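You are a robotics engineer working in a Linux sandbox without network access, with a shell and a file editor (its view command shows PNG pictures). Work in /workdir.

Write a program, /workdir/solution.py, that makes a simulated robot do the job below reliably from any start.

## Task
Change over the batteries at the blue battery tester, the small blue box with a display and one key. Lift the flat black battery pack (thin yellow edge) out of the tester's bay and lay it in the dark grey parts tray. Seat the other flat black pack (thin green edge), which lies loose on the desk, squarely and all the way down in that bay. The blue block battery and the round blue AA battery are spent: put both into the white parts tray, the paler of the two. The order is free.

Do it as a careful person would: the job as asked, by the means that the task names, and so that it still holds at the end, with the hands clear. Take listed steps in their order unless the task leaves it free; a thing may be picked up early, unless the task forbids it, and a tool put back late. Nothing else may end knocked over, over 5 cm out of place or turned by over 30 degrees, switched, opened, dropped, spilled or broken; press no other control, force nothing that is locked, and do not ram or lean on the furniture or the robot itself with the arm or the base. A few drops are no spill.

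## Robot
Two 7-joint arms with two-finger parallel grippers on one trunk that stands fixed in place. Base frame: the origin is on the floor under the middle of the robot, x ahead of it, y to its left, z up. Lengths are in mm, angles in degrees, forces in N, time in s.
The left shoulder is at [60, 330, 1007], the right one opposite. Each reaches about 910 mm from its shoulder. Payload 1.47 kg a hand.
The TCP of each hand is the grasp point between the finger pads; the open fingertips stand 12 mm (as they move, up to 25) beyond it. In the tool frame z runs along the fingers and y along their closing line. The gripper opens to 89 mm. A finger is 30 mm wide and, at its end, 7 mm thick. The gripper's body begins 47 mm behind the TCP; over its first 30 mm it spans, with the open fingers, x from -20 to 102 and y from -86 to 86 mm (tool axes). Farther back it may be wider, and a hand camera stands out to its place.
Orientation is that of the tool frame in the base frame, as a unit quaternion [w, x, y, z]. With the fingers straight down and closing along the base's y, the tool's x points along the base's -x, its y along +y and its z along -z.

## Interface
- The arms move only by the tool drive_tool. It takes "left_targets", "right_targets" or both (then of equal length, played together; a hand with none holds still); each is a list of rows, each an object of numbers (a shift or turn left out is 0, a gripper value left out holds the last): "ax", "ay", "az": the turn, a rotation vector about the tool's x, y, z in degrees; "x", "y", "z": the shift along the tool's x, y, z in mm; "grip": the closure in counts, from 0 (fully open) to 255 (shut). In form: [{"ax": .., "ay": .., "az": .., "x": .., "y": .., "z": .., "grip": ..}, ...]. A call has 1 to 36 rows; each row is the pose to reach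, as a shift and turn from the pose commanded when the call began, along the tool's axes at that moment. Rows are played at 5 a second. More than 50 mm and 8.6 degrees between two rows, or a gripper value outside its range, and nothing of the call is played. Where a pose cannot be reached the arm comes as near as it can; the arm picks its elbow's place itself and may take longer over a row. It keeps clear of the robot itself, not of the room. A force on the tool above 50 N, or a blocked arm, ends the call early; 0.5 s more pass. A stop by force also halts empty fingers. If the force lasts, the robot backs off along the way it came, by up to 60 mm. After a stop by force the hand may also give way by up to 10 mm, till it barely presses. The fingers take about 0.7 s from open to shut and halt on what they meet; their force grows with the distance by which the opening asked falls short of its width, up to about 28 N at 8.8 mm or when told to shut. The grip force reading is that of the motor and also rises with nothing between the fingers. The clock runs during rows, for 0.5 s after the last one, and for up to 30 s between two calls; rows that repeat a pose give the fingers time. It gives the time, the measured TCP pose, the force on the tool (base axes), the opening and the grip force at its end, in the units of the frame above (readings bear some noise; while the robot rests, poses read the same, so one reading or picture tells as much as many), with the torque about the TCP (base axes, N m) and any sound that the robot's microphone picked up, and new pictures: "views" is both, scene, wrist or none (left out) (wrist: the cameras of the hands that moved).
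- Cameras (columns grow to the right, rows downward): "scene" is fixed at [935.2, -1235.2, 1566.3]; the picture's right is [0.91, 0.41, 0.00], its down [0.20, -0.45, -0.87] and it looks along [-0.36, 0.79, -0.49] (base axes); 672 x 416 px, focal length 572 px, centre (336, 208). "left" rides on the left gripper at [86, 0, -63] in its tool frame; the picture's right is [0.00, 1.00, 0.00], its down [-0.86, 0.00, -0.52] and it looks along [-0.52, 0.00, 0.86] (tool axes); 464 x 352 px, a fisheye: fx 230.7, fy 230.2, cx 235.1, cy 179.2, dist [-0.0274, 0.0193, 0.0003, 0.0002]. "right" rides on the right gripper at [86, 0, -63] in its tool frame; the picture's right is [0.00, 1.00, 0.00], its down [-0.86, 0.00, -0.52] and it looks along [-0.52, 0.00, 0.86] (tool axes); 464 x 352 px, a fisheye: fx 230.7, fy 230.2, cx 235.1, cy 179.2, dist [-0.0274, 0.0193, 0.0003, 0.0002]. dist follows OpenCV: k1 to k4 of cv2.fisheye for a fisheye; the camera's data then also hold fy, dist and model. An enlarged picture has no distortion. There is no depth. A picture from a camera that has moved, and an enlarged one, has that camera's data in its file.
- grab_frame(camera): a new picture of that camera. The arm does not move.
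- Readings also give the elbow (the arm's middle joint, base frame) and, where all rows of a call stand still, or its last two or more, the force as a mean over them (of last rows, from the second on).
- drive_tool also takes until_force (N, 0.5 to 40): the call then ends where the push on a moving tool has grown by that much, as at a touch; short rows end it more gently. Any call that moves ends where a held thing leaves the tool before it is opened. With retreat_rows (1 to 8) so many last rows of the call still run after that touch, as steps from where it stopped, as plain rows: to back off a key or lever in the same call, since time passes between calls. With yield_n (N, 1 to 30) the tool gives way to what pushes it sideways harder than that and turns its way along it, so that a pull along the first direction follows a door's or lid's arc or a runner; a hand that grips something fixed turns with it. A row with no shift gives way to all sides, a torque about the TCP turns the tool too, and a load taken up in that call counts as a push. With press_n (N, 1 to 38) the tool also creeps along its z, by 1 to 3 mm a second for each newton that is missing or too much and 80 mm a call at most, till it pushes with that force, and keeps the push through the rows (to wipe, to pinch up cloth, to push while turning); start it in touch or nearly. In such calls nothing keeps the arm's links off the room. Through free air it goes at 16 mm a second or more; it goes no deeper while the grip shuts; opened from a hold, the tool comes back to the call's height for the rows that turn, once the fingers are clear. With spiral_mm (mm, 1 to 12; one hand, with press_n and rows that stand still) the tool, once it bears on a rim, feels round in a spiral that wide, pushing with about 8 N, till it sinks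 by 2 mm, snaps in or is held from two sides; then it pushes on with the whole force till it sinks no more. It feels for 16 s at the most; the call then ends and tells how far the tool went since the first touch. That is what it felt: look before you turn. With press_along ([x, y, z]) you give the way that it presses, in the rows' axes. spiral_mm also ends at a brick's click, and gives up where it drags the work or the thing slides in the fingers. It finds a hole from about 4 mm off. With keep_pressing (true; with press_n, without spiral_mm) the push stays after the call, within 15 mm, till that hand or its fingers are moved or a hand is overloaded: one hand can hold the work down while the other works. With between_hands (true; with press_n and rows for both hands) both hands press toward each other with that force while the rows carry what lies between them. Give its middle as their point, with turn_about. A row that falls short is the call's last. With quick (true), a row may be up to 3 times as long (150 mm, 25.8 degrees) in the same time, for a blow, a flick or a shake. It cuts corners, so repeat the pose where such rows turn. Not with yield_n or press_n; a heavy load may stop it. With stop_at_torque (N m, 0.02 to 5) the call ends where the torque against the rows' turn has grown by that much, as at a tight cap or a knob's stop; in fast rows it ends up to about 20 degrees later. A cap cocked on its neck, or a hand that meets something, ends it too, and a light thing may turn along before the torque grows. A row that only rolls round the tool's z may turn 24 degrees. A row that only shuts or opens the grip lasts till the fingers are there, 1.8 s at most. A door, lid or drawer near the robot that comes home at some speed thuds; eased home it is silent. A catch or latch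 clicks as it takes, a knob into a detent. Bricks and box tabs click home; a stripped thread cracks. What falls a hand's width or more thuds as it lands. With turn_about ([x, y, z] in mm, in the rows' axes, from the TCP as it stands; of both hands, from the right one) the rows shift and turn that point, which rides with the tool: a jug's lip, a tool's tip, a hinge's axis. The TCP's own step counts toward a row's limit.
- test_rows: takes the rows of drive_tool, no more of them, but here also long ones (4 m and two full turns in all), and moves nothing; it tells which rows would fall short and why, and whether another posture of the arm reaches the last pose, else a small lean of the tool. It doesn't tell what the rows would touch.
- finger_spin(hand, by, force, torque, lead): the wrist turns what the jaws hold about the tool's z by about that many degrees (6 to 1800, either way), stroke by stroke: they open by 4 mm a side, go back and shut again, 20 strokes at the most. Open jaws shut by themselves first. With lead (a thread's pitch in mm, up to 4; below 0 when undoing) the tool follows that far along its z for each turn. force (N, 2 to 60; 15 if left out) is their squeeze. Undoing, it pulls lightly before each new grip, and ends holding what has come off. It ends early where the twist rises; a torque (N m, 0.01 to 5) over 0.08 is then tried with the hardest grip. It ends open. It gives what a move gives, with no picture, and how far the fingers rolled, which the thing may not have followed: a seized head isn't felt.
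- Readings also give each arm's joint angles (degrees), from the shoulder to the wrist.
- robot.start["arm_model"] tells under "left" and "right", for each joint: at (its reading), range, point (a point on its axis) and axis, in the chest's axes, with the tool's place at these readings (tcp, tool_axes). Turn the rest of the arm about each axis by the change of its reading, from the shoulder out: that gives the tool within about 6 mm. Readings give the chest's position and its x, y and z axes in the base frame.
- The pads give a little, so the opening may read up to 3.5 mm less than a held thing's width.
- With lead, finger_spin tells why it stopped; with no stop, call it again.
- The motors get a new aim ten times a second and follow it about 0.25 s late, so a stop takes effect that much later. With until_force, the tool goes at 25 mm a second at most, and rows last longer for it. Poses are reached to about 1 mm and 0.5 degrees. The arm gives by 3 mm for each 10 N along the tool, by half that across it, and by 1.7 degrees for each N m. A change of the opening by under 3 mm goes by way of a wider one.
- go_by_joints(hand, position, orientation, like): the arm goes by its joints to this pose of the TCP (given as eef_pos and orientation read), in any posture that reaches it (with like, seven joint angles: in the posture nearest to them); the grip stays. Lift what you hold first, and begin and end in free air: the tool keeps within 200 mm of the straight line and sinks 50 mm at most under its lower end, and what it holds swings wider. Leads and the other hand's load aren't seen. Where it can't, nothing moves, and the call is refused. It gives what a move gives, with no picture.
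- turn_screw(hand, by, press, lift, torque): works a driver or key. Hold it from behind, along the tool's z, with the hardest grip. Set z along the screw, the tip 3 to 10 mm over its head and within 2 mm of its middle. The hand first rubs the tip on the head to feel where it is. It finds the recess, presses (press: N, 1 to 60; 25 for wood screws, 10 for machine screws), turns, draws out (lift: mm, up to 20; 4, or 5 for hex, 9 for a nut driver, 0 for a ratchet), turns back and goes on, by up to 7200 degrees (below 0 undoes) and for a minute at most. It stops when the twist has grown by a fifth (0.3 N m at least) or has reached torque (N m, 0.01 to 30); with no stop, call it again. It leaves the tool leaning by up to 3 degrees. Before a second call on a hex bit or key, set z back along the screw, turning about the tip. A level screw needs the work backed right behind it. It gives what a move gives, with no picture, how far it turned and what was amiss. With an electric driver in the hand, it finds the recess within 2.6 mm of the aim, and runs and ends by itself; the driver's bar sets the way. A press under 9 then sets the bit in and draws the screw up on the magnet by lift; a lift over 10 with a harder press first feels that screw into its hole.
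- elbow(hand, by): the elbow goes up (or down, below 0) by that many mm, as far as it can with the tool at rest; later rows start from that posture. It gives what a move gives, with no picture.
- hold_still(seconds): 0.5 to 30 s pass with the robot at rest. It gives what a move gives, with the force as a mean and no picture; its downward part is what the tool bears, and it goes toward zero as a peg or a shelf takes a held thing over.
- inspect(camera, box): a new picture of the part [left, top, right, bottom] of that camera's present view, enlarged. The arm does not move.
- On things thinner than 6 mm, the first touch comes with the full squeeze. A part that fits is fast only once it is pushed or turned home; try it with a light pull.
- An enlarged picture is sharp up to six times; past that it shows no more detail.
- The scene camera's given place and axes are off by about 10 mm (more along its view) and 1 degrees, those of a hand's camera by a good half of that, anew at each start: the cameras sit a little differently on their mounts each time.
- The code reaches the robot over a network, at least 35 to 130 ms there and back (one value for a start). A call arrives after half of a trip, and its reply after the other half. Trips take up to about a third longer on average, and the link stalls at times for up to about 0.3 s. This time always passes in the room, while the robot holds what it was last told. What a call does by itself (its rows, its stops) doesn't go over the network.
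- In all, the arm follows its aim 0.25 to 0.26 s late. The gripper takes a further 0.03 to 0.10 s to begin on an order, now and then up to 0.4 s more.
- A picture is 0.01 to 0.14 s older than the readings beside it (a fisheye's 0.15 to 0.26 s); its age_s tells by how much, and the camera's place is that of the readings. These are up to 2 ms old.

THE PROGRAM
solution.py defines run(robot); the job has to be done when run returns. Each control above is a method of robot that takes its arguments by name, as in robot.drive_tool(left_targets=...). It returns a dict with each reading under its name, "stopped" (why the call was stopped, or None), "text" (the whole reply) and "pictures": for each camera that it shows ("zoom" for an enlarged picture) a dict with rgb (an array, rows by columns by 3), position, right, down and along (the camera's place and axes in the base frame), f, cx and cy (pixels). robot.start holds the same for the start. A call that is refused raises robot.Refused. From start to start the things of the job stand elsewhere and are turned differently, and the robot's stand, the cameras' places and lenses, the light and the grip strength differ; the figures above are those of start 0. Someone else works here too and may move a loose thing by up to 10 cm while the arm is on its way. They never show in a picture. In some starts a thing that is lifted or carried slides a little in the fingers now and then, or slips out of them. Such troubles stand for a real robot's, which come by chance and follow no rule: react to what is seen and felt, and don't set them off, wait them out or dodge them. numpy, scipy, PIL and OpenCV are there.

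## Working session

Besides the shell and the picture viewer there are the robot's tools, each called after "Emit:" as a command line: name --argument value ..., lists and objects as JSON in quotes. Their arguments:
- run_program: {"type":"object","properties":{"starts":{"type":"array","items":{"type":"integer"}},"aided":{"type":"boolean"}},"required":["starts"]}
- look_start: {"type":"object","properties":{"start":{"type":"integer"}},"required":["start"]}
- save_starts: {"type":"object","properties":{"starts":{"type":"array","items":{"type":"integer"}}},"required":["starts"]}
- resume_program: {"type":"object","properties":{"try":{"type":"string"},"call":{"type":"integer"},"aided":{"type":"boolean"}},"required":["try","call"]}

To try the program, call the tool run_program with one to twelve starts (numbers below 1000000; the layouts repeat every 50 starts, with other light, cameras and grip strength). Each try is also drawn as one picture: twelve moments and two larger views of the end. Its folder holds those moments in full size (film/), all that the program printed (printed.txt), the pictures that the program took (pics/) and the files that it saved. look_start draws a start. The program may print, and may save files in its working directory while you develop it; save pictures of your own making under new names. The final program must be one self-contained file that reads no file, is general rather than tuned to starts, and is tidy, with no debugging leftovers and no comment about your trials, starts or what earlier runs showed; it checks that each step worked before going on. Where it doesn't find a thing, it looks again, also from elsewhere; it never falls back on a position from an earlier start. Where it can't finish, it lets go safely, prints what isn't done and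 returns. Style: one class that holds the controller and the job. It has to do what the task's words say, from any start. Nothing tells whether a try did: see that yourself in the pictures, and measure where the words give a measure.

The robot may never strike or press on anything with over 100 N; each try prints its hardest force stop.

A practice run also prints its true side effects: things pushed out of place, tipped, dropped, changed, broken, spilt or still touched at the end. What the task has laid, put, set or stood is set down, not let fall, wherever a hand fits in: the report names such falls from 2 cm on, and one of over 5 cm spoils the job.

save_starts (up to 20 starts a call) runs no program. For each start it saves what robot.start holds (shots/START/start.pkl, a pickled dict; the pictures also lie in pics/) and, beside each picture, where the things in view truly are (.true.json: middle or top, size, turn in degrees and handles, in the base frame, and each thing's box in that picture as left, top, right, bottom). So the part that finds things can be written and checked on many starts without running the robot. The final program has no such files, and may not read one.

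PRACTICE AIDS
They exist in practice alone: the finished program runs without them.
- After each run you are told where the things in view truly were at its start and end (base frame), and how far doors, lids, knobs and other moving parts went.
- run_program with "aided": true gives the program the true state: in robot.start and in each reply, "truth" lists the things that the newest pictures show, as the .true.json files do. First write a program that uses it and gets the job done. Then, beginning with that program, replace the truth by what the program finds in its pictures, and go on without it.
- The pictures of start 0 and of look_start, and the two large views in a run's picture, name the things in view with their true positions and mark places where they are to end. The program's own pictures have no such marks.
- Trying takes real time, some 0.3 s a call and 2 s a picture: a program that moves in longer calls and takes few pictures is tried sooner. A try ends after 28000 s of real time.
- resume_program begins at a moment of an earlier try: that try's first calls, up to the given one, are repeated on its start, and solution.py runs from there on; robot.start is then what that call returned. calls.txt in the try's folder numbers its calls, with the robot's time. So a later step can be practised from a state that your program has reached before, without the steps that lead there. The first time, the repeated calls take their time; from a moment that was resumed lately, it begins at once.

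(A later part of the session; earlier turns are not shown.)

```bash
cd /workdir && cat part_base.py
```

```text
"""Battery change-over at the cell tester (lengths in mm, angles in degrees, poses 4 x 4)."""
import itertools

import cv2
import numpy as np
from scipy.optimize import least_squares
from scipy.spatial.transform import Rotation

# The robot.
SIDE = {"left": 1, "right": -1}
UPPER_ARM, FOREARM, WRIST_OFFSET, HAND_LENGTH = 297.7, 351.2, 76.0, 247.0
WRIST_NEAREST, WRIST_FARTHEST = 230.0, 637.0    # from the shoulder, with the elbow neither folded nor straight
FULL_OPENING = 89.0
ROW_KEYS = ("x", "y", "z", "ax", "ay", "az")
CAMERA_MOUNT = np.array([[0, -0.856, -0.517, 86], [1, 0, 0, 0], [0, -0.517, 0.856, -63], [0, 0, 0, 1]])

# The things. Each has its origin in the middle of its top; the fingers close best along its y.
SIZE = {"tester": (88, 84, 18), "grey tray": (110, 80, 16), "white tray": (110, 80, 16),
        "yellow pack": (35, 53, 7), "green pack": (35, 53, 7), "block battery": (48, 26, 17.5),
        "AA battery": (50, 14.3, 14.3)}
BAY_X, BAY_DEPTH = 12.0, 4.0        # the bay lies this far from the tester's middle, away from display and key
KEY, KEY_SIZE = (-25, -24, 3), (20, 20, 3)
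STRIPE_X = 16.0                     # a pack's coloured stripe runs along its edge on this side
TRAY_WALL, TRAY_FLOOR = 5.0, 1.0

# The job: where each thing goes, how far from a tray's middle it may lie, how deep it is gripped, and how high it
# travels: so low that it cannot fall far, yet clear of the trays and the tester should it slide down in the fingers.
GOAL = {"block battery": "white tray", "AA battery": "white tray", "yellow pack": "grey tray", "green pack": "tester"}
SLOTS = {"block battery": (-19, 19), "AA battery": (-23, 23, -28, 28), "yellow pack": (0,)}
GRIP_DEPTH = {"block battery": 14.0, "AA battery": 12.8, "yellow pack": 4.0, "green pack": 4.0}
CARRY_HEIGHT = {"block battery": 33.0, "AA battery": 36.0, "yellow pack": 26.0, "green pack": 26.0}
PLAY = 8.0              # the fingers stand this much wider than what they take or leave
HOVER = 50.0            # height of the last look before a grip
FREE_HEIGHT = 120.0     # from here up the arm may swing by its joints

# Looking. The desk's height is only guessed for the first pictures and then measured.
DESK_GUESS = 750.0
CALIBRATION_SPOTS = ((680, 140), (620, 40), (720, 240))
CALIBRATION_VIEWS = (((0, 0, 0), 230, 0, 18), ((0, 100, 0), 220, 0, 15), ((-20, 0, 0), 210, 70, 30),
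                     ((0, 0, 0), 280, 0, 38), ((-20, 0, 0), 210, -70, 30), ((0, -100, 0), 220, 0, 15),
                     ((-70, 0, 0), 220, 0, 0))      # aim beside the spot, distance, yaw, lean
SURVEYS = (((620, 330), (620, 0), (620, -330)),
           ((480, -480), (480, -160), (480, 160), (480, 480)),
           ((760, 480), (760, 160), (760, -160), (760, -480)))

# What a thing looks like from above: the colour, length, width and middle (x) of its outline, the height of the
# walls that add to it, and marks (colour, how much of it, weight, points). A tray's outer walls may take on the
# desk's colour, so half of their height counts.
TRAY_OUTLINE = ("grey", 110, 80, 0, 8, [("blue", 0, 0.5, [(x, y) for x in (-45, 0, 45) for y in (-32, 32)])])
PACK_OUTLINE = ("black", 35, 53, 0, 7, [("black", 1, 0.3, [(x, y) for x in (-8, 0, 8) for y in (-16, 0, 16)])])
BLOCK_MARKS = [("small blue", 1, 0.5, [(0, 0), (12, 0), (-12, 0)])]
BLOCK_ON_EDGE = ("small blue", 44.5, 17.5, 0, 26, BLOCK_MARKS)
OUTLINE = {
    "tester": ("blue", 88, 84, 0, 15, [("blue", 0, 0.5, [(x, y) for x in (-1, 12, 25) for y in (-20, 0, 20)]),
                                       ("blue", 1, 0.3, [(-10, -20), (-10, 0), (-10, 20), (-26, -8), (32.5, 0)])]),
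    "grey tray": TRAY_OUTLINE, "white tray": TRAY_OUTLINE, "yellow pack": PACK_OUTLINE, "green pack": PACK_OUTLINE,
    "block battery": ("small blue", 44.5, 26, 0, 17.5, BLOCK_MARKS),
    "AA battery": ("small blue", 39, 14.3, 5, 0, [("grey", 1, 0.15, [(-20, 0), (-20, 3), (-20, -3)])])}
SHADE = {"grey tray": (-1.5, -0.04), "white tray": (-0.04, 1.0)}    # lightness beside the desk's
PRINT = {"tester": "panel", "yellow pack": "label", "green pack": "label"}
PATCH = 11              # half the side of a matched patch, in cells


class BatteryChange:
    """Finds the things with the hand cameras and does the job; a step that fails raises RuntimeError."""

    def __init__(self, robot):
        self.robot = robot
        self.troubles = (RuntimeError, robot.Refused, np.linalg.LinAlgError, cv2.error)
        self.readings = robot.start
        self.at_rest = False
        self.aim = {hand: self.tool(hand) for hand in SIDE}
        self.aim_readings = dict.fromkeys(SIDE, 1)
        self.desk = DESK_GUESS
        self.mount_error, self.desk_tint = {}, {}
        self.prints, self.things = {}, {}
        self.holding = {"left": None, "right": None}    # name, its pose in the tool's frame, width between the pads
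        self.failed_grips = []                          # kinds of grasp, once for each failure
        self.dropped = set()                            # things that may lie askew, on another side or by a wall
        self.seat_in_tester = self.pose((BAY_X, 0, SIZE["green pack"][2] - BAY_DEPTH))

    # ---------------------------------------------------------------- geometry

    @staticmethod
    def pose(position=(0, 0, 0), turn=None):
        """A pose from a position and a rotation vector."""
        pose = np.eye(4)
        pose[:3, 3] = position
        if turn is not None:
            pose[:3, :3] = cv2.Rodrigues(np.radians(turn))[0]
        return pose

    @staticmethod
    def apply(pose, points):
        return np.asarray(points, float) @ pose[:3, :3].T + pose[:3, 3]

    @staticmethod
    def turn_of(pose):
        return Rotation.from_matrix(pose[:3, :3]).as_rotvec(degrees=True)

    @staticmethod
    def yaw_of(pose):
        return np.degrees(np.arctan2(pose[1, 0], pose[0, 0]))

    @staticmethod
    def tilt_of(pose):
        return np.degrees(np.arccos(np.clip(pose[2, 2], -1, 1)))

    @staticmethod
    def wrap(angle):
        return (angle + 180) % 360 - 180

    @staticmethod
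    def apart(first, second):
        """The distance between two poses along the desk."""
        return np.linalg.norm(first[:2, 3] - second[:2, 3])

    def alike(self, first, second, distance, angle):
        step = np.linalg.inv(first) @ second
        return np.linalg.norm(step[:3, 3]) < distance and np.linalg.norm(self.turn_of(step)) < angle

    def outside(self, pose, size, points):
        """How far the points lie outside a thing's outline; below 0 within it."""
        beyond = np.abs(self.apply(np.linalg.inv(pose), points)[..., :2]) - np.array(size[:2]) / 2
        return np.linalg.norm(np.maximum(beyond, 0), axis=-1) + np.minimum(beyond.max(axis=-1), 0)

    def corners(self, pose, size):
        """The corners of a thing, those of its top first."""
        return self.apply(pose, np.array([(x, y, z) for z in (0, -1) for x in (-0.5, 0.5) for y in (-0.5, 0.5)]) * size)

    def level(self, x, y, z, yaw=0.0):
        return self.pose((x, y, z), (0, 0, yaw))

    def raised(self, pose, by):
        return self.pose((0, 0, by)) @ pose

    def downward(self, yaw, lean):
        """The tool pointing down, its camera on the side given by yaw, the fingers leaning that way."""
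        return self.pose(turn=(0, 0, yaw)) @ self.pose(turn=(180, 0, 0)) @ self.pose(turn=(0, lean, 0))

    def line(self, start, end, stride):
        """Poses along a straight line, the end included."""
        shift, turn = end[:3, 3] - start[:3, 3], self.turn_of(np.linalg.inv(start) @ end)
        count = int(max(1, np.ceil(np.linalg.norm(shift) / stride), np.ceil(np.linalg.norm(turn) / 7)))
        return [self.pose(shift * k / count) @ start @ self.pose(turn=turn * k / count) for k in range(1, count + 1)]

    # ---------------------------------------------------------------- what the arms can do

    @staticmethod
    def fingertip(opening):
        """How far the fingertips stand beyond the TCP; they swing on links 55 mm long."""
        return np.sqrt(55.0 ** 2 - (opening / 2 - 9.0) ** 2) - 30.0

    def shoulder(self, hand):
        return np.array(self.robot.start["chest position"]) + self.robot.start["arm_model"][hand]["point"][0]

    def bearing(self, hand, pose):
        dx, dy = pose[:2, 3] - self.shoulder(hand)[:2]
        return np.degrees(np.arctan2(dy, dx))

    def twist(self, hand, tool):
        """The tool's yaw relative to the arm's direction; the last joint ends near +-175."""
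        return self.wrap(self.yaw_of(tool) - self.bearing(hand, tool))

    def wrist(self, hand, tool):
        """Where the wrist is, seen from the shoulder, with the tool at this pose."""
        along = tool[:3, 2]
        flange = tool[:3, 3] - HAND_LENGTH * along - self.shoulder(hand)
        across = flange - (flange @ along) * along
        return flange - WRIST_OFFSET * across / np.linalg.norm(across)

    def posture(self, hand, tool):
        """Rough joint angles for this pose with the elbow up."""
        wrist = self.wrist(hand, tool)
        span = np.clip(np.linalg.norm(wrist), 100, WRIST_FARTHEST)
        rise = np.degrees(np.arcsin(np.clip(wrist[2] / span, -1, 1)))
        upper = np.degrees(np.arccos((span ** 2 + UPPER_ARM ** 2 - FOREARM ** 2) / (2 * span * UPPER_ARM)))
        bend = np.degrees(np.arccos((span ** 2 - UPPER_ARM ** 2 - FOREARM ** 2) / (2 * UPPER_ARM * FOREARM)))
        outward = np.degrees(np.arcsin(tool[:2, 2] @ wrist[:2] / np.linalg.norm(wrist[:2])))
        second, fourth = 80 - rise - upper, bend + 23
        sign = np.sign(self.robot.start["arm_model"][hand]["axis"][0][2])
        return [float(angle) for angle in (sign * self.bearing(hand, tool), second, 0, fourth, 0,
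                                           180 - second - fourth - outward, -sign * self.twist(hand, tool))]

    def strain(self, hand, tool, slack=0.0):
        """How awkward this pose is for the arm; inf near the end of its reach or of a joint, or by slack nearer."""
        span, twist = np.linalg.norm(self.wrist(hand, tool)), abs(self.twist(hand, tool))
        if not WRIST_NEAREST - slack < span < WRIST_FARTHEST + slack or twist > 155 + slack:
            return np.inf
        bend = self.posture(hand, tool)[5]
        if bend < 22 - slack:
            return np.inf
        return max(span - 610, 0) / 15 + max(330 - span, 0) / 50 + max(40 - bend, 0) / 10 + (twist / 130) ** 2

    def within_reach(self, hand, tool):
        """The pose, drawn in toward the shoulder as far as the arm needs."""
        wrist = self.wrist(hand, tool)
        excess = max(np.linalg.norm(wrist) - WRIST_FARTHEST + 15, 0)
        return self.pose((*(-excess * wrist[:2] / np.linalg.norm(wrist[:2])), 0)) @ tool

    def route(self, hand, start, end, slack=0.0):
        """Poses from one tool pose to another within the arm's range, turning on the way or at a stop; or None."""
        turn = self.twist(hand, end) + self.bearing(hand, end) - self.twist(hand, start) - self.bearing(hand, start)
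        shift = end[:3, 3] - start[:3, 3]
        tilt = self.turn_of((self.pose(turn=(0, 0, turn)) @ start).T @ end)

        def at(gone, turned):
            pose = self.pose(turn=(0, 0, turn * turned)) @ start @ self.pose(turn=tilt * turned)
            pose[:3, 3] = start[:3, 3] + shift * gone
            return pose

        for stops in ([], [(1, 0)], [(0, 1)], [(0.5, 0), (0.5, 1)]):
            corners, poses = np.array([(0, 0), *stops, (1, 1)], float), []
            for first, second in zip(corners, corners[1:]):
                gone, turned = second - first
                count = 1 + int(max(gone * np.linalg.norm(shift) / 25, turned * (abs(turn) + np.linalg.norm(tilt)) / 7))
                poses += [at(*share) for share in np.linspace(first, second, count + 1)[1:]]
            if all(self.strain(hand, pose, slack) < np.inf for pose in poses[1:]):
                return poses
        return None

    # ---------------------------------------------------------------- moving

    def tool(self, hand):
        w, x, y, z = self.readings[hand + "_orientation"]
        return self.pose(self.readings[hand + "_eef_pos"], Rotation.from_quat([x, y, z, w]).as_rotvec(degrees=True))

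    def opening(self, hand):
        return self.readings[hand + "_gripper_width"]

    def note_aim(self, hand, asked):
        """Rows start from the commanded pose, which the arm misses a little; it is averaged over the last moves."""
        tool = self.tool(hand)
        if asked is None or not self.alike(asked, tool, 2.5, 1.5):
            self.aim[hand], self.aim_readings[hand] = tool, 1
        else:
            count = self.aim_readings[hand] = min(self.aim_readings[hand] + 1, 5)
            miss = np.linalg.inv(asked) @ tool
            self.aim[hand] = asked @ self.pose(miss[:3, 3] / count, self.turn_of(miss) / count)

    def drive(self, hand, poses, opening=None, **options):
        """Plays the poses as rows; returns why the robot stopped early, or None."""
        self.at_rest = False
        grip = {} if opening is None else {"grip": float(np.clip(255 * (1 - opening / FULL_OPENING), 0, 255))}
        for first in range(0, len(poses), 24):
            some = poses[first:first + 24]
            steps = [np.linalg.inv(self.aim[hand]) @ pose for pose in some]
            rows = [dict(zip(ROW_KEYS, np.r_[step[:3, 3], self.turn_of(step)].tolist()), **grip) for step in steps]
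            self.readings = self.robot.drive_tool(**{hand + "_targets": rows}, **options)
            if self.readings["stopped"]:
                self.note_aim(hand, None)
                return self.readings["stopped"]
            if not all(np.allclose(step, np.eye(4)) for step in steps):
                self.note_aim(hand, some[-1])
        return None

    def travel(self, hand, poses, opening=None):
        """Plays the poses and checks that the tool has come to the last one."""
        stopped = self.drive(hand, poses + poses[-1:], opening)
        if stopped or not self.alike(self.tool(hand), poses[-1], 4, 3):
            raise RuntimeError(stopped or f"the {hand} arm fell short")

    def move(self, hand, target, opening=None, stride=30.0):
        self.travel(hand, self.line(self.aim[hand], target, stride), opening)

    def set_fingers(self, hand, opening):
        self.drive(hand, [self.aim[hand]] * 5, opening)

    def lower(self, hand, drop, slowly=12.0, force=2.0):
        """Sinks by so much, slowly over the last part, till the tool touches; tells whether it did."""
        start, brisk = self.aim[hand], max(drop - slowly, 0)
        depths = np.r_[np.arange(5, brisk, 5), np.arange(max(brisk, 1), drop, 1), drop]
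        return self.drive(hand, [self.raised(start, -depth) for depth in depths], until_force=force) is not None

    def rise(self, hand):
        """Lifts the empty hand clear of all things and opens it."""
        tool = self.tool(hand)
        height = tool[2, 3] - self.desk
        if height < 60:
            self.drive(hand, self.line(tool, self.raised(tool, 65 - height), 15))
        if height < FREE_HEIGHT - 30 or self.opening(hand) < FULL_OPENING - 5:
            free = self.within_reach(hand, self.raised(tool, max(FREE_HEIGHT - height, 0)))
            self.drive(hand, self.line(self.tool(hand), free, 25) + [free], FULL_OPENING)

    def swing(self, hand, target):
        """Takes the empty hand to a pose in free air by the arm's joints."""
        self.rise(hand)
        x, y, z, w = Rotation.from_matrix(target[:3, :3]).as_quat()
        self.at_rest = False
        self.readings = self.robot.go_by_joints(
            hand=hand, position=target[:3, 3].tolist(), orientation=[float(v) for v in (w, x, y, z)],
            like=self.posture(hand, target))
        self.aim_readings[hand] = 1
        self.note_aim(hand, target)
        if self.readings["stopped"]:
            raise RuntimeError(self.readings["stopped"])

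    def park(self, hand):
        rest = self.pose((400, 530 * SIDE[hand], self.desk + 280)) @ self.downward(30 * SIDE[hand], 0)
        if not self.alike(self.tool(hand), rest, 20, 10):
            self.swing(hand, rest)

    def reach_out(self, hand, target):
        """Swings one hand to a pose, the other being out of its way; if need be by way of its own resting place."""
        self.park("left" if hand == "right" else "right")
        try:
            self.swing(hand, target)
        except self.robot.Refused:
            self.park(hand)
            self.swing(hand, target)

    # ---------------------------------------------------------------- pictures

    def viewpoint(self, centre, distance, yaw, lean):
        """The tool pose from which the centre is seen in the clear part of the picture, above the fingers."""
        tool = self.downward(yaw, lean)
        seen = self.apply(tool @ CAMERA_MOUNT, distance * np.array([0, -0.17, 0.985]))
        return self.pose(np.asarray(centre) - seen) @ tool

    def go_over(self, centre, distance, skew=0.0, hands=SIDE):
        """Brings the best placed hand's camera over a place, as nearly straight above as it can; returns the hand."""
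        options = []
        for hand in hands:
            for lean in range(0, 55, 3):
                tool = self.viewpoint(centre, distance, self.bearing(hand, self.pose(centre)) + skew, lean)
                near = self.within_reach(hand, tool)
                cost = self.strain(hand, near) + abs(lean - 21) / 10 + self.apart(near, tool) / 10
                options.append((cost + self.apart(self.tool(hand), near) / 600, hand, near))
        _, hand, tool = min(options, key=lambda option: option[0])
        if not self.alike(self.tool(hand), tool, 15, 5):
            self.reach_out(hand, tool)
        return hand

    def look(self, hand, centre, radius):
        """An enlarged picture of this part of the desk, taken at rest."""
        if not self.at_rest:
            self.readings, self.at_rest = self.robot.hold_still(seconds=0.7), True
        lens, mount_error = self.robot.start["pictures"][hand], self.mount_error.get(hand, np.eye(4))
        x, y, z = self.apply(np.linalg.inv(self.tool(hand) @ CAMERA_MOUNT @ mount_error), centre)
        off_axis = np.hypot(x, y) + 1e-6
        middle = np.array([lens["cx"], lens["cy"]]) + lens["f"] * np.arctan2(off_axis, z) * np.array([x, y]) / off_axis
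        half = np.clip(lens["f"] * np.arctan(radius / np.linalg.norm([x, y, z])), 35, 170)
        middle = np.clip(middle, half, np.array(lens["rgb"].shape[1::-1]) - half)
        box = [int(round(v)) for v in (*(middle - half), *(middle + half))]
        picture = self.robot.inspect(camera=hand, box=box)["pictures"]["zoom"]
        given = np.eye(4)
        given[:3] = np.column_stack([picture[key] for key in ("right", "down", "along", "position")])
        return {"hand": hand, "rgb": picture["rgb"], "f": picture["f"], "given": given, "camera": given @ mount_error,
                "centre": np.array([picture["cx"], picture["cy"]]), "tool": self.tool(hand),
                "opening": self.opening(hand), "holding": self.holding[hand]}
```

```bash
cd /workdir && cat part_vision.py part_find.py; cat dev_log.py dev_shift.py ed.py off.py
```

```text
    def project(self, view, points):
        seen = self.apply(np.linalg.inv(view["camera"]), points)
        return view["centre"] + view["f"] * seen[..., :2] / np.maximum(seen[..., 2:], 1.0)

    def unhidden(self, view):
        """Which pixels are covered neither by the gripper nor by what it holds."""
        clear = np.ones(view["rgb"].shape[:2], np.uint8)
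        clear[max(0, int(view["centre"][1] + 0.6 * view["f"])):] = 0
        half, tip = view["opening"] / 2, self.fingertip(view["opening"])
        solids = [(view["tool"], (-width, width), (side * (half - inward), side * (half + outward)), span)
                  for side in (1, -1)
                  for width, inward, outward, span in ((16.5, 1.5, 9, (-20, tip + 1.5)), (17, 1.5, 16, (-20, tip - 14)),
                                                       (21, 6, 36, (-40, tip - 38)))]
        if view["holding"]:
            name, in_hand, _ = view["holding"]
            length, width, height = SIZE[name]
            solids.append((view["tool"] @ in_hand, (-length / 2 - 3, length / 2 + 3),
                           (-width / 2 - 2, width / 2 + 2), (-height - 2, 2)))
        for frame, *spans in solids:
            corners = np.stack(np.meshgrid(*spans), -1).reshape(-1, 3)
            outline = np.clip(self.project(view, self.apply(frame, corners)), -20000, 20000)
            cv2.fillConvexPoly(clear, cv2.convexHull(outline.astype(np.int32)), 0)
        return clear

    def flatten(self, view, plane, half, pitch):
        """The picture as it lies on a plane (rows along its x, columns along its y), and where it is valid."""
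        count = np.round(np.broadcast_to(half, 2) / pitch).astype(int)
        x, y = np.meshgrid(*(np.arange(-n, n + 1) * pitch for n in count), indexing="ij")
        pixels = self.project(view, self.apply(plane, np.dstack([x, y, 0 * x]))).astype(np.float32)
        shrink = pitch * view["f"] / np.linalg.norm(plane[:3, 3] - view["camera"][:3, 3])
        rgb = cv2.GaussianBlur(view["rgb"].astype(np.float32), (0, 0), max(0.3, 0.4 * shrink))
        return (cv2.remap(rgb, pixels, None, cv2.INTER_LINEAR, borderMode=cv2.BORDER_REPLICATE),
                cv2.remap(self.unhidden(view), pixels, None, cv2.INTER_NEAREST))

    @staticmethod
    def on_plane(cells, shape, pitch):
        """The place on its plane of each (row, column) of a flattened picture."""
        cells = np.atleast_2d(cells)
        return np.column_stack([(cells - (np.array(shape[:2]) - 1) / 2) * pitch, np.zeros(len(cells))])

    @staticmethod
    def detail(rgb):
        """The fine pattern of a picture, free of its brightness and of soft shadows."""
        grey = np.sqrt(rgb.mean(axis=2) + 4)
        return cv2.GaussianBlur(grey, (0, 0), 0.8) - cv2.GaussianBlur(grey, (0, 0), 6)

    @staticmethod
    def landmarks(detail, valid, count):
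        """Cells of a pattern that can be recognised again."""
        inner = cv2.erode(valid, np.ones((2 * PATCH + 1,) * 2), borderValue=0)
        corners = cv2.goodFeaturesToTrack(detail, count, 0.002, PATCH, mask=inner, blockSize=7)
        return np.zeros((0, 2), int) if corners is None else corners[:, 0, ::-1].astype(int)

    @staticmethod
    def follow(detail, cells, other, valid, radius, least=0.75):
        """Where the patches round these cells lie in the other pattern, which may have a wider margin; else nan."""
        margin = (np.array(other.shape) - detail.shape) // 2
        inner = cv2.erode(valid, np.ones((2 * PATCH + 1,) * 2), borderValue=0)
        found = np.full((len(cells), 2), np.nan)
        for index, (row, column) in enumerate(cells):
            patch = detail[row - PATCH:row + PATCH + 1, column - PATCH:column + PATCH + 1]
            top, left = np.maximum((row, column) + margin - PATCH - radius, 0)
            bottom, right = (row, column) + margin + PATCH + radius + 1
            fit = cv2.matchTemplate(other[top:bottom, left:right], patch, cv2.TM_CCOEFF_NORMED)
            r, c = np.unravel_index(fit.argmax(), fit.shape)
            inside = 0 < r < fit.shape[0] - 1 and 0 < c < fit.shape[1] - 1
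            if inside and fit[r, c] > least and inner[top + r + PATCH, left + c + PATCH]:
                before, after = fit[(r - 1, r), (c, c - 1)], fit[(r + 1, r), (c, c + 1)]
                shift = 0.5 * (before - after) / np.minimum(before + after - 2 * fit[r, c], -1e-6)
                found[index] = (top + r + PATCH, left + c + PATCH) + shift
        return found

    # ---------------------------------------------------------------- calibration

    def calibrate(self, hand):
        """Measures how a hand's camera sits, the desk's height and the desk's colour in that camera."""
        for x, y in CALIBRATION_SPOTS:
            centre, views = np.array([x, y * SIDE[hand], self.desk]), []
            try:
                for aim, distance, yaw, lean in CALIBRATION_VIEWS:
                    self.reach_out(hand, self.viewpoint(centre + aim, distance, yaw - 18 * SIDE[hand], lean))
                    views.append(self.look(hand, centre, 110))
            except self.troubles as trouble:
                print(f"Calibrating the {hand} camera: {trouble}")
                continue
            fit = self.fit_mount(views, centre)
            if fit is not None:
                self.mount_error[hand], desk = fit
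                self.desk += (desk - self.desk) / len(self.mount_error)
                front = self.level(590, 100 * SIDE[hand], self.desk)
                view = self.look(self.go_over(front[:3, 3], 380, hands=[hand]), front[:3, 3], 240)
                rgb, valid = self.flatten(view, front, (80, 220), 2.0)
                self.desk_tint[hand] = np.median(self.tints(rgb)[valid > 0], axis=0)
                return
        raise RuntimeError(f"the {hand} camera finds no marks on the desk")

    def fit_mount(self, views, centre):
        """The camera's error on its mount and the desk's height, from marks seen in several views."""
        error, desk, pitch = np.zeros(6), centre[2], 0.5
        for radius in (40, 14):
            plane = self.level(centre[0], centre[1], desk)
            views = [dict(view, camera=view["given"] @ self.pose(error[:3], error[3:])) for view in views]
            flats = [self.flatten(view, plane, 130, pitch) for view in views]
            details = [self.detail(rgb) for rgb, _ in flats]
            cells = self.landmarks(details[0], flats[0][1], 400)
            rays = []
            for view, detail, (_, valid) in zip(views, details, flats):
                found = self.follow(details[0], cells, detail, valid, radius)
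                seen = self.apply(np.linalg.inv(view["camera"]) @ plane, self.on_plane(found, detail.shape, pitch))
                rays.append(seen / np.linalg.norm(seen, axis=1, keepdims=True))
            rays = np.array(rays)
            rays = rays[:, np.isfinite(rays[..., 0]).sum(axis=0) >= len(views) - 2]
            for limit in (3.0, 1.0, 0.5):
                if rays.shape[1] < 25:
                    return None
                error = least_squares(lambda e: np.r_[self.triangulate(views, rays, e)[1].ravel(), 0.01 * e],
                                      error, loss="cauchy", f_scale=limit / 3, max_nfev=30).x
                marks, misses = self.triangulate(views, rays, error)
                good = np.linalg.norm(misses, axis=2).max(axis=0) < limit
                rays, heights = rays[:, good], marks[good, 2]
            if len(heights) < 25:
                return None
            alike = np.abs(heights[:, None] - heights) < 1.0
            crowd = alike.sum(axis=1)
            floor = heights[crowd >= 0.3 * crowd.max()].min()
            desk = np.median(heights[(heights > floor - 1) & (heights < floor + 3)])
        return self.pose(error[:3], error[3:]), desk

    def triangulate(self, views, rays, error):
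        """The marks nearest to their rays (views by marks by 3), and how far each ray misses, as seen from 200 mm."""
        cameras = np.array([view["given"] for view in views]) @ self.pose(error[:3], error[3:])
        seen = np.isfinite(rays[..., :1, None])
        along = np.einsum("vij,vmj->vmi", cameras[:, :3, :3], np.nan_to_num(rays))
        across = (np.eye(3) - along[..., None] * along[..., None, :]) * seen
        origins = cameras[:, None, :3, 3]
        marks = np.linalg.solve(across.sum(axis=0), (across @ origins[..., None]).sum(axis=0))[..., 0]
        offsets = marks - origins
        return marks, 200 * (across @ offsets[..., None])[..., 0] / np.linalg.norm(offsets, axis=2, keepdims=True)

    # ---------------------------------------------------------------- finding things by their outline

    @staticmethod
    def tints(rgb):
        """Redness, blueness and lightness, as logarithms."""
        red, green, blue = np.moveaxis(np.log(rgb + 6), -1, 0)
        return np.stack([red - green, blue - red, (red + green + blue) / 3], -1)

    def colour_maps(self, view, plane, half, pitch):
        """Maps on a plane, from 0 to 1, of how blue, grey or black it is beside the pink desk; nan where hidden."""
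        rgb, valid = self.flatten(view, plane, half, pitch)
        redness, blueness, lightness = np.moveaxis(self.tints(rgb) - self.desk_tint[view["hand"]], -1, 0)
        bare = (valid > 0) & (np.abs(redness) < 0.06) & (np.abs(blueness) < 0.15)
        if bare.mean() > 0.1:
            redness, blueness = redness - np.median(redness[bare]), blueness - np.median(blueness[bare])
        not_yellow = np.clip((cv2.GaussianBlur(blueness + redness, (0, 0), 1 / pitch) + 0.055) / 0.035, 0, 1)
        not_blue = np.clip((0.9 - blueness) / 0.3, 0, 1)
        blue = np.clip((blueness - 0.3) / 0.4, 0, 1)
        grey = np.clip((-0.02 - redness) / 0.11, 0, 1) * not_blue * not_yellow
        ground = np.percentile(lightness, 75)
        if pitch >= 1:      # a wide map holds both sunlit and shaded parts
            ground = (cv2.medianBlur(np.clip(128 + 40 * lightness, 0, 255).astype(np.uint8), 101) - 128.0) / 40
        black = np.maximum(ground - lightness - 0.2, 0) / 0.4 * np.clip((0.02 - redness) / 0.06, 0, 1) * not_blue
        _, blobs, boxes, _ = cv2.connectedComponentsWithStats((blue > 0.3).astype(np.uint8))
        small = boxes[:, 2:4].max(axis=1) * pitch < 85
        small[0] = True
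        maps = {"blue": blue, "small blue": blue * small[blobs], "grey": grey, "black": black, "lightness": lightness}
        return {key: np.where(valid > 0, values, np.nan).astype(np.float32) for key, values in maps.items()}

    @staticmethod
    def sample(values, points, places, pitch):
        """The values at points (of a thing) with the thing at each of the places (x, y, yaw); 0 is the map's middle."""
        cos, sin = np.cos(np.radians(places[:, 2:])), np.sin(np.radians(places[:, 2:]))
        rows = (places[:, :1] + cos * points[..., 0] - sin * points[..., 1]) / pitch + (values.shape[0] - 1) / 2
        columns = (places[:, 1:2] + sin * points[..., 0] + cos * points[..., 1]) / pitch + (values.shape[1] - 1) / 2
        return cv2.remap(values, columns.astype(np.float32), rows.astype(np.float32), cv2.INTER_LINEAR,
                         borderValue=float("nan"))

    def likeness(self, maps, pitch, outline, places, eye, gaps):
        """How well an outline fits at each place, up to 1. The eye is where the camera stands."""
        colour, length, width, shift, wall, marks = outline
        turn = np.radians(places[:, 2])
        offset = eye[:2] - places[:, :2]
        to_eye = np.column_stack([offset[:, 0] * np.cos(turn) + offset[:, 1] * np.sin(turn),
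                                  offset[:, 1] * np.cos(turn) - offset[:, 0] * np.sin(turn)])[:, None]
        spread = np.linspace(-0.38, 0.38, 2 * len(gaps) + 2)[:, None]
        contrasts, shares = [], []
        for normal in np.array([(1, 0), (-1, 0), (0, 1), (0, -1)]):
            edge = (shift, 0) + (normal / 2 + spread * normal[::-1]) * (length, width)
            facing = ((to_eye - edge) @ normal > 0)[..., None]
            edge = edge + facing * (to_eye - edge) * wall / (wall + eye[2])
            steps = np.hstack([self.sample(maps[colour], edge - gap * normal, places, pitch)
                               - self.sample(maps[colour], edge + gap * normal, places, pitch) for gap in gaps])
            shares.append(np.isfinite(steps).mean(axis=1))
            contrasts.append(np.nan_to_num(steps).clip(-1, 1).mean(axis=1))
        contrasts, shares = np.array(contrasts), np.array(shares)
        seen = shares.sum(axis=0)
        score = contrasts.sum(axis=0) / np.maximum(seen, 2.0)
        weakest = np.where(shares > 0.3, contrasts / np.maximum(shares, 0.3), 1).min(axis=0)
        score = 0.75 * score + 0.25 * np.minimum(weakest, score)
        for mark_colour, wanted, weight, points in marks:
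            found = self.sample(maps[mark_colour], np.array(points, float), places, pitch).clip(0, 1)
            score -= weight * np.nan_to_num(np.abs(found - wanted), nan=0.3).mean(axis=1)
        return score

    def may_stand_on_edge(self, name):
        return name == "block battery" and name in self.dropped

    def outlines(self, view, name, centre, reach):
        """The places within reach of the centre where the thing's outline fits, as (score, pose), the best first."""
        fits = self.fit_outline(view, name, OUTLINE[name], centre, reach)
        if self.may_stand_on_edge(name):
            fits += self.fit_outline(view, name, BLOCK_ON_EDGE, centre, reach)
        fits.sort(key=lambda fit: -fit[0])
        return [fit for rank, fit in enumerate(fits)
                if all(self.apart(fit[1], better) > OUTLINE[name][2] for _, better in fits[:rank])]

    def fit_outline(self, view, name, outline, centre, reach):
        """The wider the search, the better a fit has to be; in the widest the trays are told apart by their shade."""
        colour, length, width, _, wall, _ = outline
        height = SIZE[name][2]
        top = self.desk + height
        plane = self.level(centre[0], centre[1], self.desk + (max(height, wall) if wall else height / 2))
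        pitch, stride = (1.0 if reach > 60 else 0.5), min(width / 5, 5.0)
        maps = self.colour_maps(view, plane, reach + length / 2 + 25, pitch)
        eye = view["camera"][:3, 3] - plane[:3, 3]
        cover = cv2.blur(np.nan_to_num(maps[colour], nan=0.3), (int(width / pitch),) * 2)
        cells = np.argwhere(cover > 0.35)
        spots = self.on_plane(cells[(cells % round(stride / pitch) == 0).all(axis=1)], cover.shape, pitch)[:, :2]
        spots = spots[np.abs(spots).max(axis=1) <= reach]
        if not len(spots):
            return []
        period = 360 if name in ("tester", "AA battery") else 180
        places = [np.column_stack([spots, np.full(len(spots), yaw)]) for yaw in range(0, period, 10)]
        scores = np.concatenate([self.likeness(maps, pitch, outline, some, eye, (stride,)) for some in places])
        places = np.vstack(places)
        around = np.stack(np.meshgrid(*[np.arange(-2, 3.0)] * 3), -1).reshape(-1, 3) * (stride / 2, stride / 2, 4)
< truncated 13 characters >= []
        for _ in range(10):
            if scores.max() < 0.25:
                break
            place = places[scores.argmax()]
            turned = np.abs(self.wrap((places[:, 2] - place[2]) * 360 / period)) * period / 360
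            scores[(np.linalg.norm(places[:, :2] - place[:2], axis=1) < 0.6 * width) & (turned < 35)] = 0
            for scale in (1, 0.5, 0.5, 0.25, 0.12, 0.06):
                tried = place + around * scale
                fit = self.likeness(maps, pitch, outline, tried, eye, (0.8, 2.0, 4.0))
                place = tried[fit > fit.max() - 0.002].mean(axis=0)
            score = self.likeness(maps, pitch, outline, place[None], eye, (2.5, 4.0))[0]
            if score > (0.5 if reach > 30 else 0.35) and (reach < 200 or self.shade_fits(maps, pitch, name, place)):
                fits.append((score, self.level(centre[0] + place[0], centre[1] + place[1], top, place[2])))
        return fits

    def shade_fits(self, maps, pitch, name, place):
        """Whether the thing there is as light, beside its surroundings, as the named one is."""
        if name not in SHADE:
            return True
        half = np.array(SIZE[name][:2]) / 2
        grid = np.stack(np.meshgrid(*[np.linspace(-1, 1, 9)] * 2), -1).reshape(-1, 2)
        border = grid[np.abs(grid).max(axis=1) == 1]
        inside, outside = (self.sample(maps["lightness"], points, place[None], pitch)[0]
                           for points in (grid * (half - 8), border * (half + 14)))
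        if np.isnan(inside).all() or np.isnan(outside).all():
            return False
        darkest, lightest = SHADE[name]
        return darkest < np.nanpercentile(inside, 70) - np.nanmedian(outside) < lightest

    # ---------------------------------------------------------------- finding things by their print

    def learn(self, name, view, pose, size, pitch, blanks=()):
        """Keeps the print on a flat face, but for blanks (middle, size), to know it again."""
        half = np.array(size[:2]) / 2 + 3
        rgb, valid = self.flatten(view, pose, half, pitch)
        points = self.on_plane(np.argwhere(valid >= 0), valid.shape, pitch).reshape(*valid.shape, 3)
        valid = valid * (self.outside(np.eye(4), size, points) < -0.8)
        for middle, blank in blanks:
            valid = valid * (self.outside(self.pose(middle), blank, points) > 0)
        detail = self.detail(rgb)
        self.prints[name] = {"half": half, "pitch": pitch, "detail": detail,
                             "cells": self.landmarks(detail, valid, 90), "keys": self.keys(detail, valid, pitch)}

    def keys(self, detail, valid, pitch):
        """Places and descriptions of a pattern's features that are known again at any turn."""
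        grey = np.clip(128 + 45 * detail, 0, 255).astype(np.uint8)
        points, descriptions = cv2.SIFT_create(4000, contrastThreshold=0.02).detectAndCompute(grey, valid)
        cells = np.array([point.pt[::-1] for point in points]).reshape(-1, 2)
        return self.on_plane(cells, detail.shape, pitch)[:, :2], descriptions

    def recognise(self, view, name, centre, reach):
        """The poses of all faces with this print within reach of the centre."""
        known = self.prints[name]
        plane, pitch = self.level(*centre), max(known["pitch"], 0.25)
        rgb, valid = self.flatten(view, plane, reach + known["half"].max(), pitch)
        places, descriptions = self.keys(self.detail(rgb), valid, pitch)
        if len(places) < 10:
            return []
        pairs = cv2.BFMatcher().knnMatch(descriptions, known["keys"][1], k=2)
        pairs = np.array([(best.trainIdx, best.queryIdx) for best, next_best in pairs
                          if best.distance < 0.8 * next_best.distance]).reshape(-1, 2)
        poses = []
        for _ in range(3):
            if len(pairs) < 6:
                break
            fit, used = cv2.estimateAffinePartial2D(known["keys"][0][pairs[:, 0]], places[pairs[:, 1]],
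                                                    ransacReprojThreshold=1.5, maxIters=5000)
            if fit is None or used.sum() < 6:
                break
            pairs = pairs[used[:, 0] == 0]
            scale, eye = np.hypot(*fit[:, 0]), view["camera"][:3, 3]
            if 0.75 < scale < 1.3:
                middle = eye + (self.apply(plane, (*fit[:, 2], 0)) - eye) / scale
                poses.append(self.track(view, name, self.level(*middle, self.yaw_of(fit))))
        return [pose for pose in poses if pose is not None]

    def track(self, view, name, pose):
        """The exact pose of a printed face that lies within 5 mm of this pose, or None. The panel stays level."""
        known = self.prints[name]
        pitch, free = known["pitch"], [0, 1, 2, 5] if name == "panel" else list(range(6))
        marks = self.on_plane(known["cells"], known["detail"].shape, pitch)

        def moved(change):
            full = np.zeros(6)
            full[free] = change
            return pose @ self.pose(full[:3], full[3:])

        def residuals(change, points, pixels):
            size = np.linalg.norm(pose[:3, 3] - view["camera"][:3, 3]) / view["f"]
            off = self.project(view, self.apply(moved(change), points)) - pixels
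            return np.r_[size * off.ravel(), 0.005 * change]

        for radius in (5.0, 2.0, 1.0):
            rgb, valid = self.flatten(view, pose, known["half"] + 6, pitch)
            found = self.follow(known["detail"], known["cells"], self.detail(rgb), valid, int(radius / pitch), 0.65)
            good = np.isfinite(found[:, 0])
            if good.sum() < 10:
                return None
            pixels = self.project(view, self.apply(pose, self.on_plane(found[good], valid.shape, pitch)))
            fit = least_squares(residuals, np.zeros(len(free)), args=(marks[good], pixels), loss="cauchy",
                                f_scale=radius / 6)
            pose = moved(fit.x)
        misses = np.linalg.norm(fit.fun[:-len(free)].reshape(-1, 2), axis=1)
        return pose if (misses < 0.25).sum() >= max(10, 0.5 * len(misses)) else None

    def is_pack(self, view, name, pose):
        """Whether the pack there is the named one: by its stripe's warmth or, where that is hidden, by elimination."""
        stripe, label = (np.median(self.tints(self.flatten(view, pose @ self.pose((x, 0, 0)), (0.5, 20), 0.5)[0]),
                                   axis=(0, 1)) for x in (STRIPE_X, 0))
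        warmth = (stripe - label) @ (2, -1, 0)
        if abs(warmth) < 0.35:
            return not self.taken(name, pose)
        return (warmth > 0) == (name == "yellow pack")

    def read_print(self, view, name, expected, reach):
        """The exact pose of the tester or a pack, if the view shows its print within reach of where it is expected."""
        pose = self.track(view, PRINT[name], expected)
        poses = [pose] if pose is not None else self.recognise(view, PRINT[name], expected[:3, 3], reach)
        return next((pose for pose in poses if name == "tester" or self.is_pack(view, name, pose)), None)


# ---- dev only
import pickle, time, traceback
def run(robot):
    T={}; L=open('log.txt','w'); V=[]
    TN={'tester':'battery tester','grey tray':'grey parts tray','white tray':'white parts tray','green pack':'green-edged battery pack','yellow pack':'yellow-edged battery pack','block battery':'block battery','AA battery':'aa battery'}
    np.set_printoptions(suppress=True,precision=1,linewidth=200)
    st={'n':0,'clock':0,'d':0}
    def say(*a): print(f"{st['n']:3d} {st['clock']:6.1f}"+'  '*st['d'],*a,file=L,flush=True)
    class P:
        start=robot.start; Refused=robot.Refused
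        def __getattr__(s,n):
            def f(**k):
                st['n']+=1
                if st['n']>750: raise KeyError('dev cap')
                try: o=getattr(robot,n)(**k)
                except robot.Refused as e: say('REFUSED',n,e); raise
                for t in o.get('truth') or []: T[t['name']]=t
                st['clock']=o.get('clock',st['clock'])
                if o.get('stopped') and 'as much as was asked' not in o['stopped']: say('STOP',o['stopped'])
                if n!='inspect':
                    for key in o:
                        if 'sound' in key: say('SOUND',o[key])
                return o
            return f
    j=BatteryChange(P())
    def ps(p): return 'None' if p is None else f'{p[:3,3]} yaw {j.yaw_of(p):.1f} tilt {j.tilt_of(p):.1f}'
    def tr(name):
        t=T.get(TN[name])
        return '' if not t else f"true {t.get('centre',t.get('top'))} yaw {t.get('yaw')} tilt {t.get('tilt')} z {t.get('foot_top_z')}"
    def wrapm(n,fmt,pre=False):
        f=getattr(j,n)
        def g(*a,**k):
            t=time.process_time()
            if pre: say(n,*[x for x in a if isinstance(x,str)]); st['d']+=1
            try: r=f(*a,**k)
            except Exception as e:
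                if pre: say('->',n,'raised',repr(e))
                raise
            finally:
                if pre: st['d']-=1
            if fmt: say(n,fmt(r,*a,**k),f'[{time.process_time()-t:.1f}s]' if time.process_time()-t>1.5 else '')
            return r
        setattr(j,n,g)
    def gs(p):
        if not p: return 'None'
        g,pl=p; return f"{g['hand']} turn {j.yaw_of(g['tool']):.0f} lean {180-j.tilt_of(g['tool']):.0f} -> {ps(pl)}"
    for n in ('bring_home','transfer','recover','seat','take_stock','find'): wrapm(n,None,True)
    wrapm('fit_mount',lambda r,*a:'None' if r is None else f'{r[0][:3,3]} {j.turn_of(r[0])} desk {r[1]:.2f}')
    wrapm('locate',lambda r,v,name,reach,exactly=True:f"#{len(V)-1} {v['hand'][0]} {name} {reach} "+(f"{ps(j.things[name])} {tr(name)}" if r else 'NO'))
    wrapm('plan',lambda r,*a:gs(r)); wrapm('detour',lambda r,*a:gs(r),True); wrapm('is_home',lambda r,n:f'{n} {r}')
    wrapm('lower',lambda r,h,d,**k:f"{d:.1f} touched {r} F {j.readings[h+'_wrist_force']} z {j.tool(h)[2,3]:.1f}"+(f' held {ps(j.held(h))}' if j.holding[h] else ''))
    wrapm('pick',lambda r,n,g:f"{n} w {j.opening(g['hand'])} top {j.things[n][2,3]:.1f} depth {j.finger_depth(g['hand'],j.things[n],g['span']):.1f} F {j.readings[g['hand']+'_wrist_force']} q {np.array(j.readings[g['hand']+'_joint angles'])}",True)
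    wrapm('carry',lambda r,h,p:f"w {j.opening(h)} q {np.array(j.readings[h+'_joint angles'])}")
    def rel(r,h):
        d=np.linalg.inv(r[1])@r[0]; return f"rel {np.round(d[:3,3],2).tolist()} {np.round(j.turn_of(d),2).tolist()} {tr('green pack')}"
    wrapm('see_held_pack',rel)
    tv=j.travel
    def travel(h,poses,opening=None):
        try: tv(h,poses,opening)
        except RuntimeError as e:
            if 'short' in str(e):
                d=np.linalg.inv(poses[-1])@j.tool(h); say('SHORT',len(poses),d[:3,3],j.turn_of(d),'at',ps(poses[-1]),'q',np.array(j.readings[h+'_joint angles']),'model',np.array(j.posture(h,poses[-1])),'span',round(np.linalg.norm(j.wrist(h,poses[-1]))),j.readings['text'][:400].replace('\n',' | '))
            raise
    j.travel=travel
    lk=j.look
    def look(*a):
        v=lk(*a); V.append(dict(v,truth=dict(T),things=dict(j.things))); return v
    j.look=look
    if 'extra' in globals(): extra(j,say)
    try: j.run()
    except Exception: traceback.print_exc(file=L); traceback.print_exc()
    say('end',len(V),'pictures')
    pickle.dump({'views':V,'prints':j.prints,'mount':j.mount_error,'tint':j.desk_tint,'desk':j.desk},open('views.pkl','wb'))

def extra(j,say):
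    rng=np.random.default_rng(int(abs(j.robot.start['left_eef_pos'][0])*100)); done=set(); tf=j.transfer
    def transfer(name):
        if name not in done:
            done.add(name); goal=GOAL[name]; old=j.things[goal]; d=rng.uniform(15,95); a=rng.uniform(0,2*np.pi)
            if goal=='tester': a=rng.uniform(2,4.3)
            new=j.level(old[0,3]+d*np.cos(a),old[1,3]+d*np.sin(a),old[2,3],j.yaw_of(old)+rng.uniform(-20,20)); j.things[goal]=new
            for o in GOAL:
                if o!=name and o in j.things and j.outside(old,SIZE[goal],j.things[o][:3,3])<0: j.things[o]=new@np.linalg.inv(old)@j.things[o]
            say('STAGED SHIFT',goal,round(d))
        return tf(name)
    j.transfer=transfer
def sub(f,*pairs):
    s=open(f).read()
    for a,b in zip(pairs[::2],pairs[1::2]):
        assert s.count(a)==1,(f,s.count(a),a)
        s=s.replace(a,b)
    open(f,'w').write(s)
def method(f,name,new):
    import re
    s=open(f).read()
    m=re.search(r'(    @staticmethod\n)?    def '+name+r'\(.*?(?=\n    def |\n    @static|\n    # ---|\n\ndef |\Z)',s,re.S)
    assert m,name
    s=s[:m.start()]+(new.strip('\n')+'\n' if new else '')+s[m.end()+(0 if new else 1):]
    open(f,'w').write(s)
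import pickle,glob,time,sys,os
import numpy as np,cv2
from mont import mont
np.set_printoptions(suppress=True,linewidth=200,precision=2)
src=''.join(open(f).read() for f in ['part_base.py','part_vision.py','part_find.py','part_job.py'] if os.path.exists(f))
exec(compile(src,'core','exec'))
class Fake:
    Refused=KeyError
    def __init__(s,n=1): s.start=pickle.load(open(f'shots/{n%50}/start.pkl','rb'))
def datasets():
    for f in sorted(glob.glob('runs/00[89]_*/data.pkl')):
        yield int(f.split('start')[1].split('/')[0]),pickle.load(open(f,'rb'))
TN={'tester':'battery tester bay','grey tray':'grey parts tray','white tray':'white parts tray','green pack':'green-edged battery pack','yellow pack':'yellow-edged battery pack','block battery':'block battery','AA battery':'aa battery'}
def true_pose(j,T,name):
    t=T[TN[name]]; c=np.array(t.get('centre',t.get('top')),float); yaw=t['yaw']
    if name=='tester': return j.level(c[0]-12,c[1],768,yaw+90)
    if 'pack' in name: return j.level(c[0],c[1],c[2]+3.5,yaw+90)
    if 'block' in name: return j.level(c[0],c[1],767.5,yaw+90)
    return j.level(c[0],c[1],750+SIZE[name][2],yaw)
def calibrated():
    C=pickle.load(open('cal.pkl','rb'))
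    for n,D in datasets():
        j=BatteryChange(Fake(n))
        for h in ('right','left'): j.mount_error[h]=C[n,h][0]
        j.desk=C[n,'right'][1]; j.desks={h:C[n,h][1] for h in SIDE}
        for v in D['survey']+D['close']+D['cal']['left']+D['cal']['right']: v['camera']=v['given']@j.mount_error[v['hand']]
        for h in SIDE:
            f,ok=j.flatten(D['cal'][h][2],j.level(600,140*SIDE[h],750),(70,110),2); j.desk_tint[h]=np.median(j.tints(f)[ok>0],axis=0)
        yield n,j,D

def err(j,P,Q,name):
    d=np.linalg.inv(Q)@P; y=j.yaw_of(d)
    if name not in('tester','AA battery'): y=(y+90)%180-90
    return np.r_[d[:2,3],y]
def load(run):
    D=pickle.load(open(glob.glob(f'runs/{run}*/views.pkl')[0],'rb')); j=BatteryChange(Fake(1))
    j.prints,j.mount_error,j.desk_tint,j.desk=D['prints'],D['mount'],D['tint'],D['desk']
    return j,D['views']
def shown(j,v,mask=True):
    f=v['rgb'].astype(float); im=np.clip(255*(f/np.percentile(f,99.5))**.7,0,255).astype(np.uint8)[...,::-1].copy()
    if mask: cv2.drawContours(im,cv2.findContours(j.unhidden(v),cv2.RETR_LIST,cv2.CHAIN_APPROX_NONE)[0],-1,(0,255,0),1)
    return im
```

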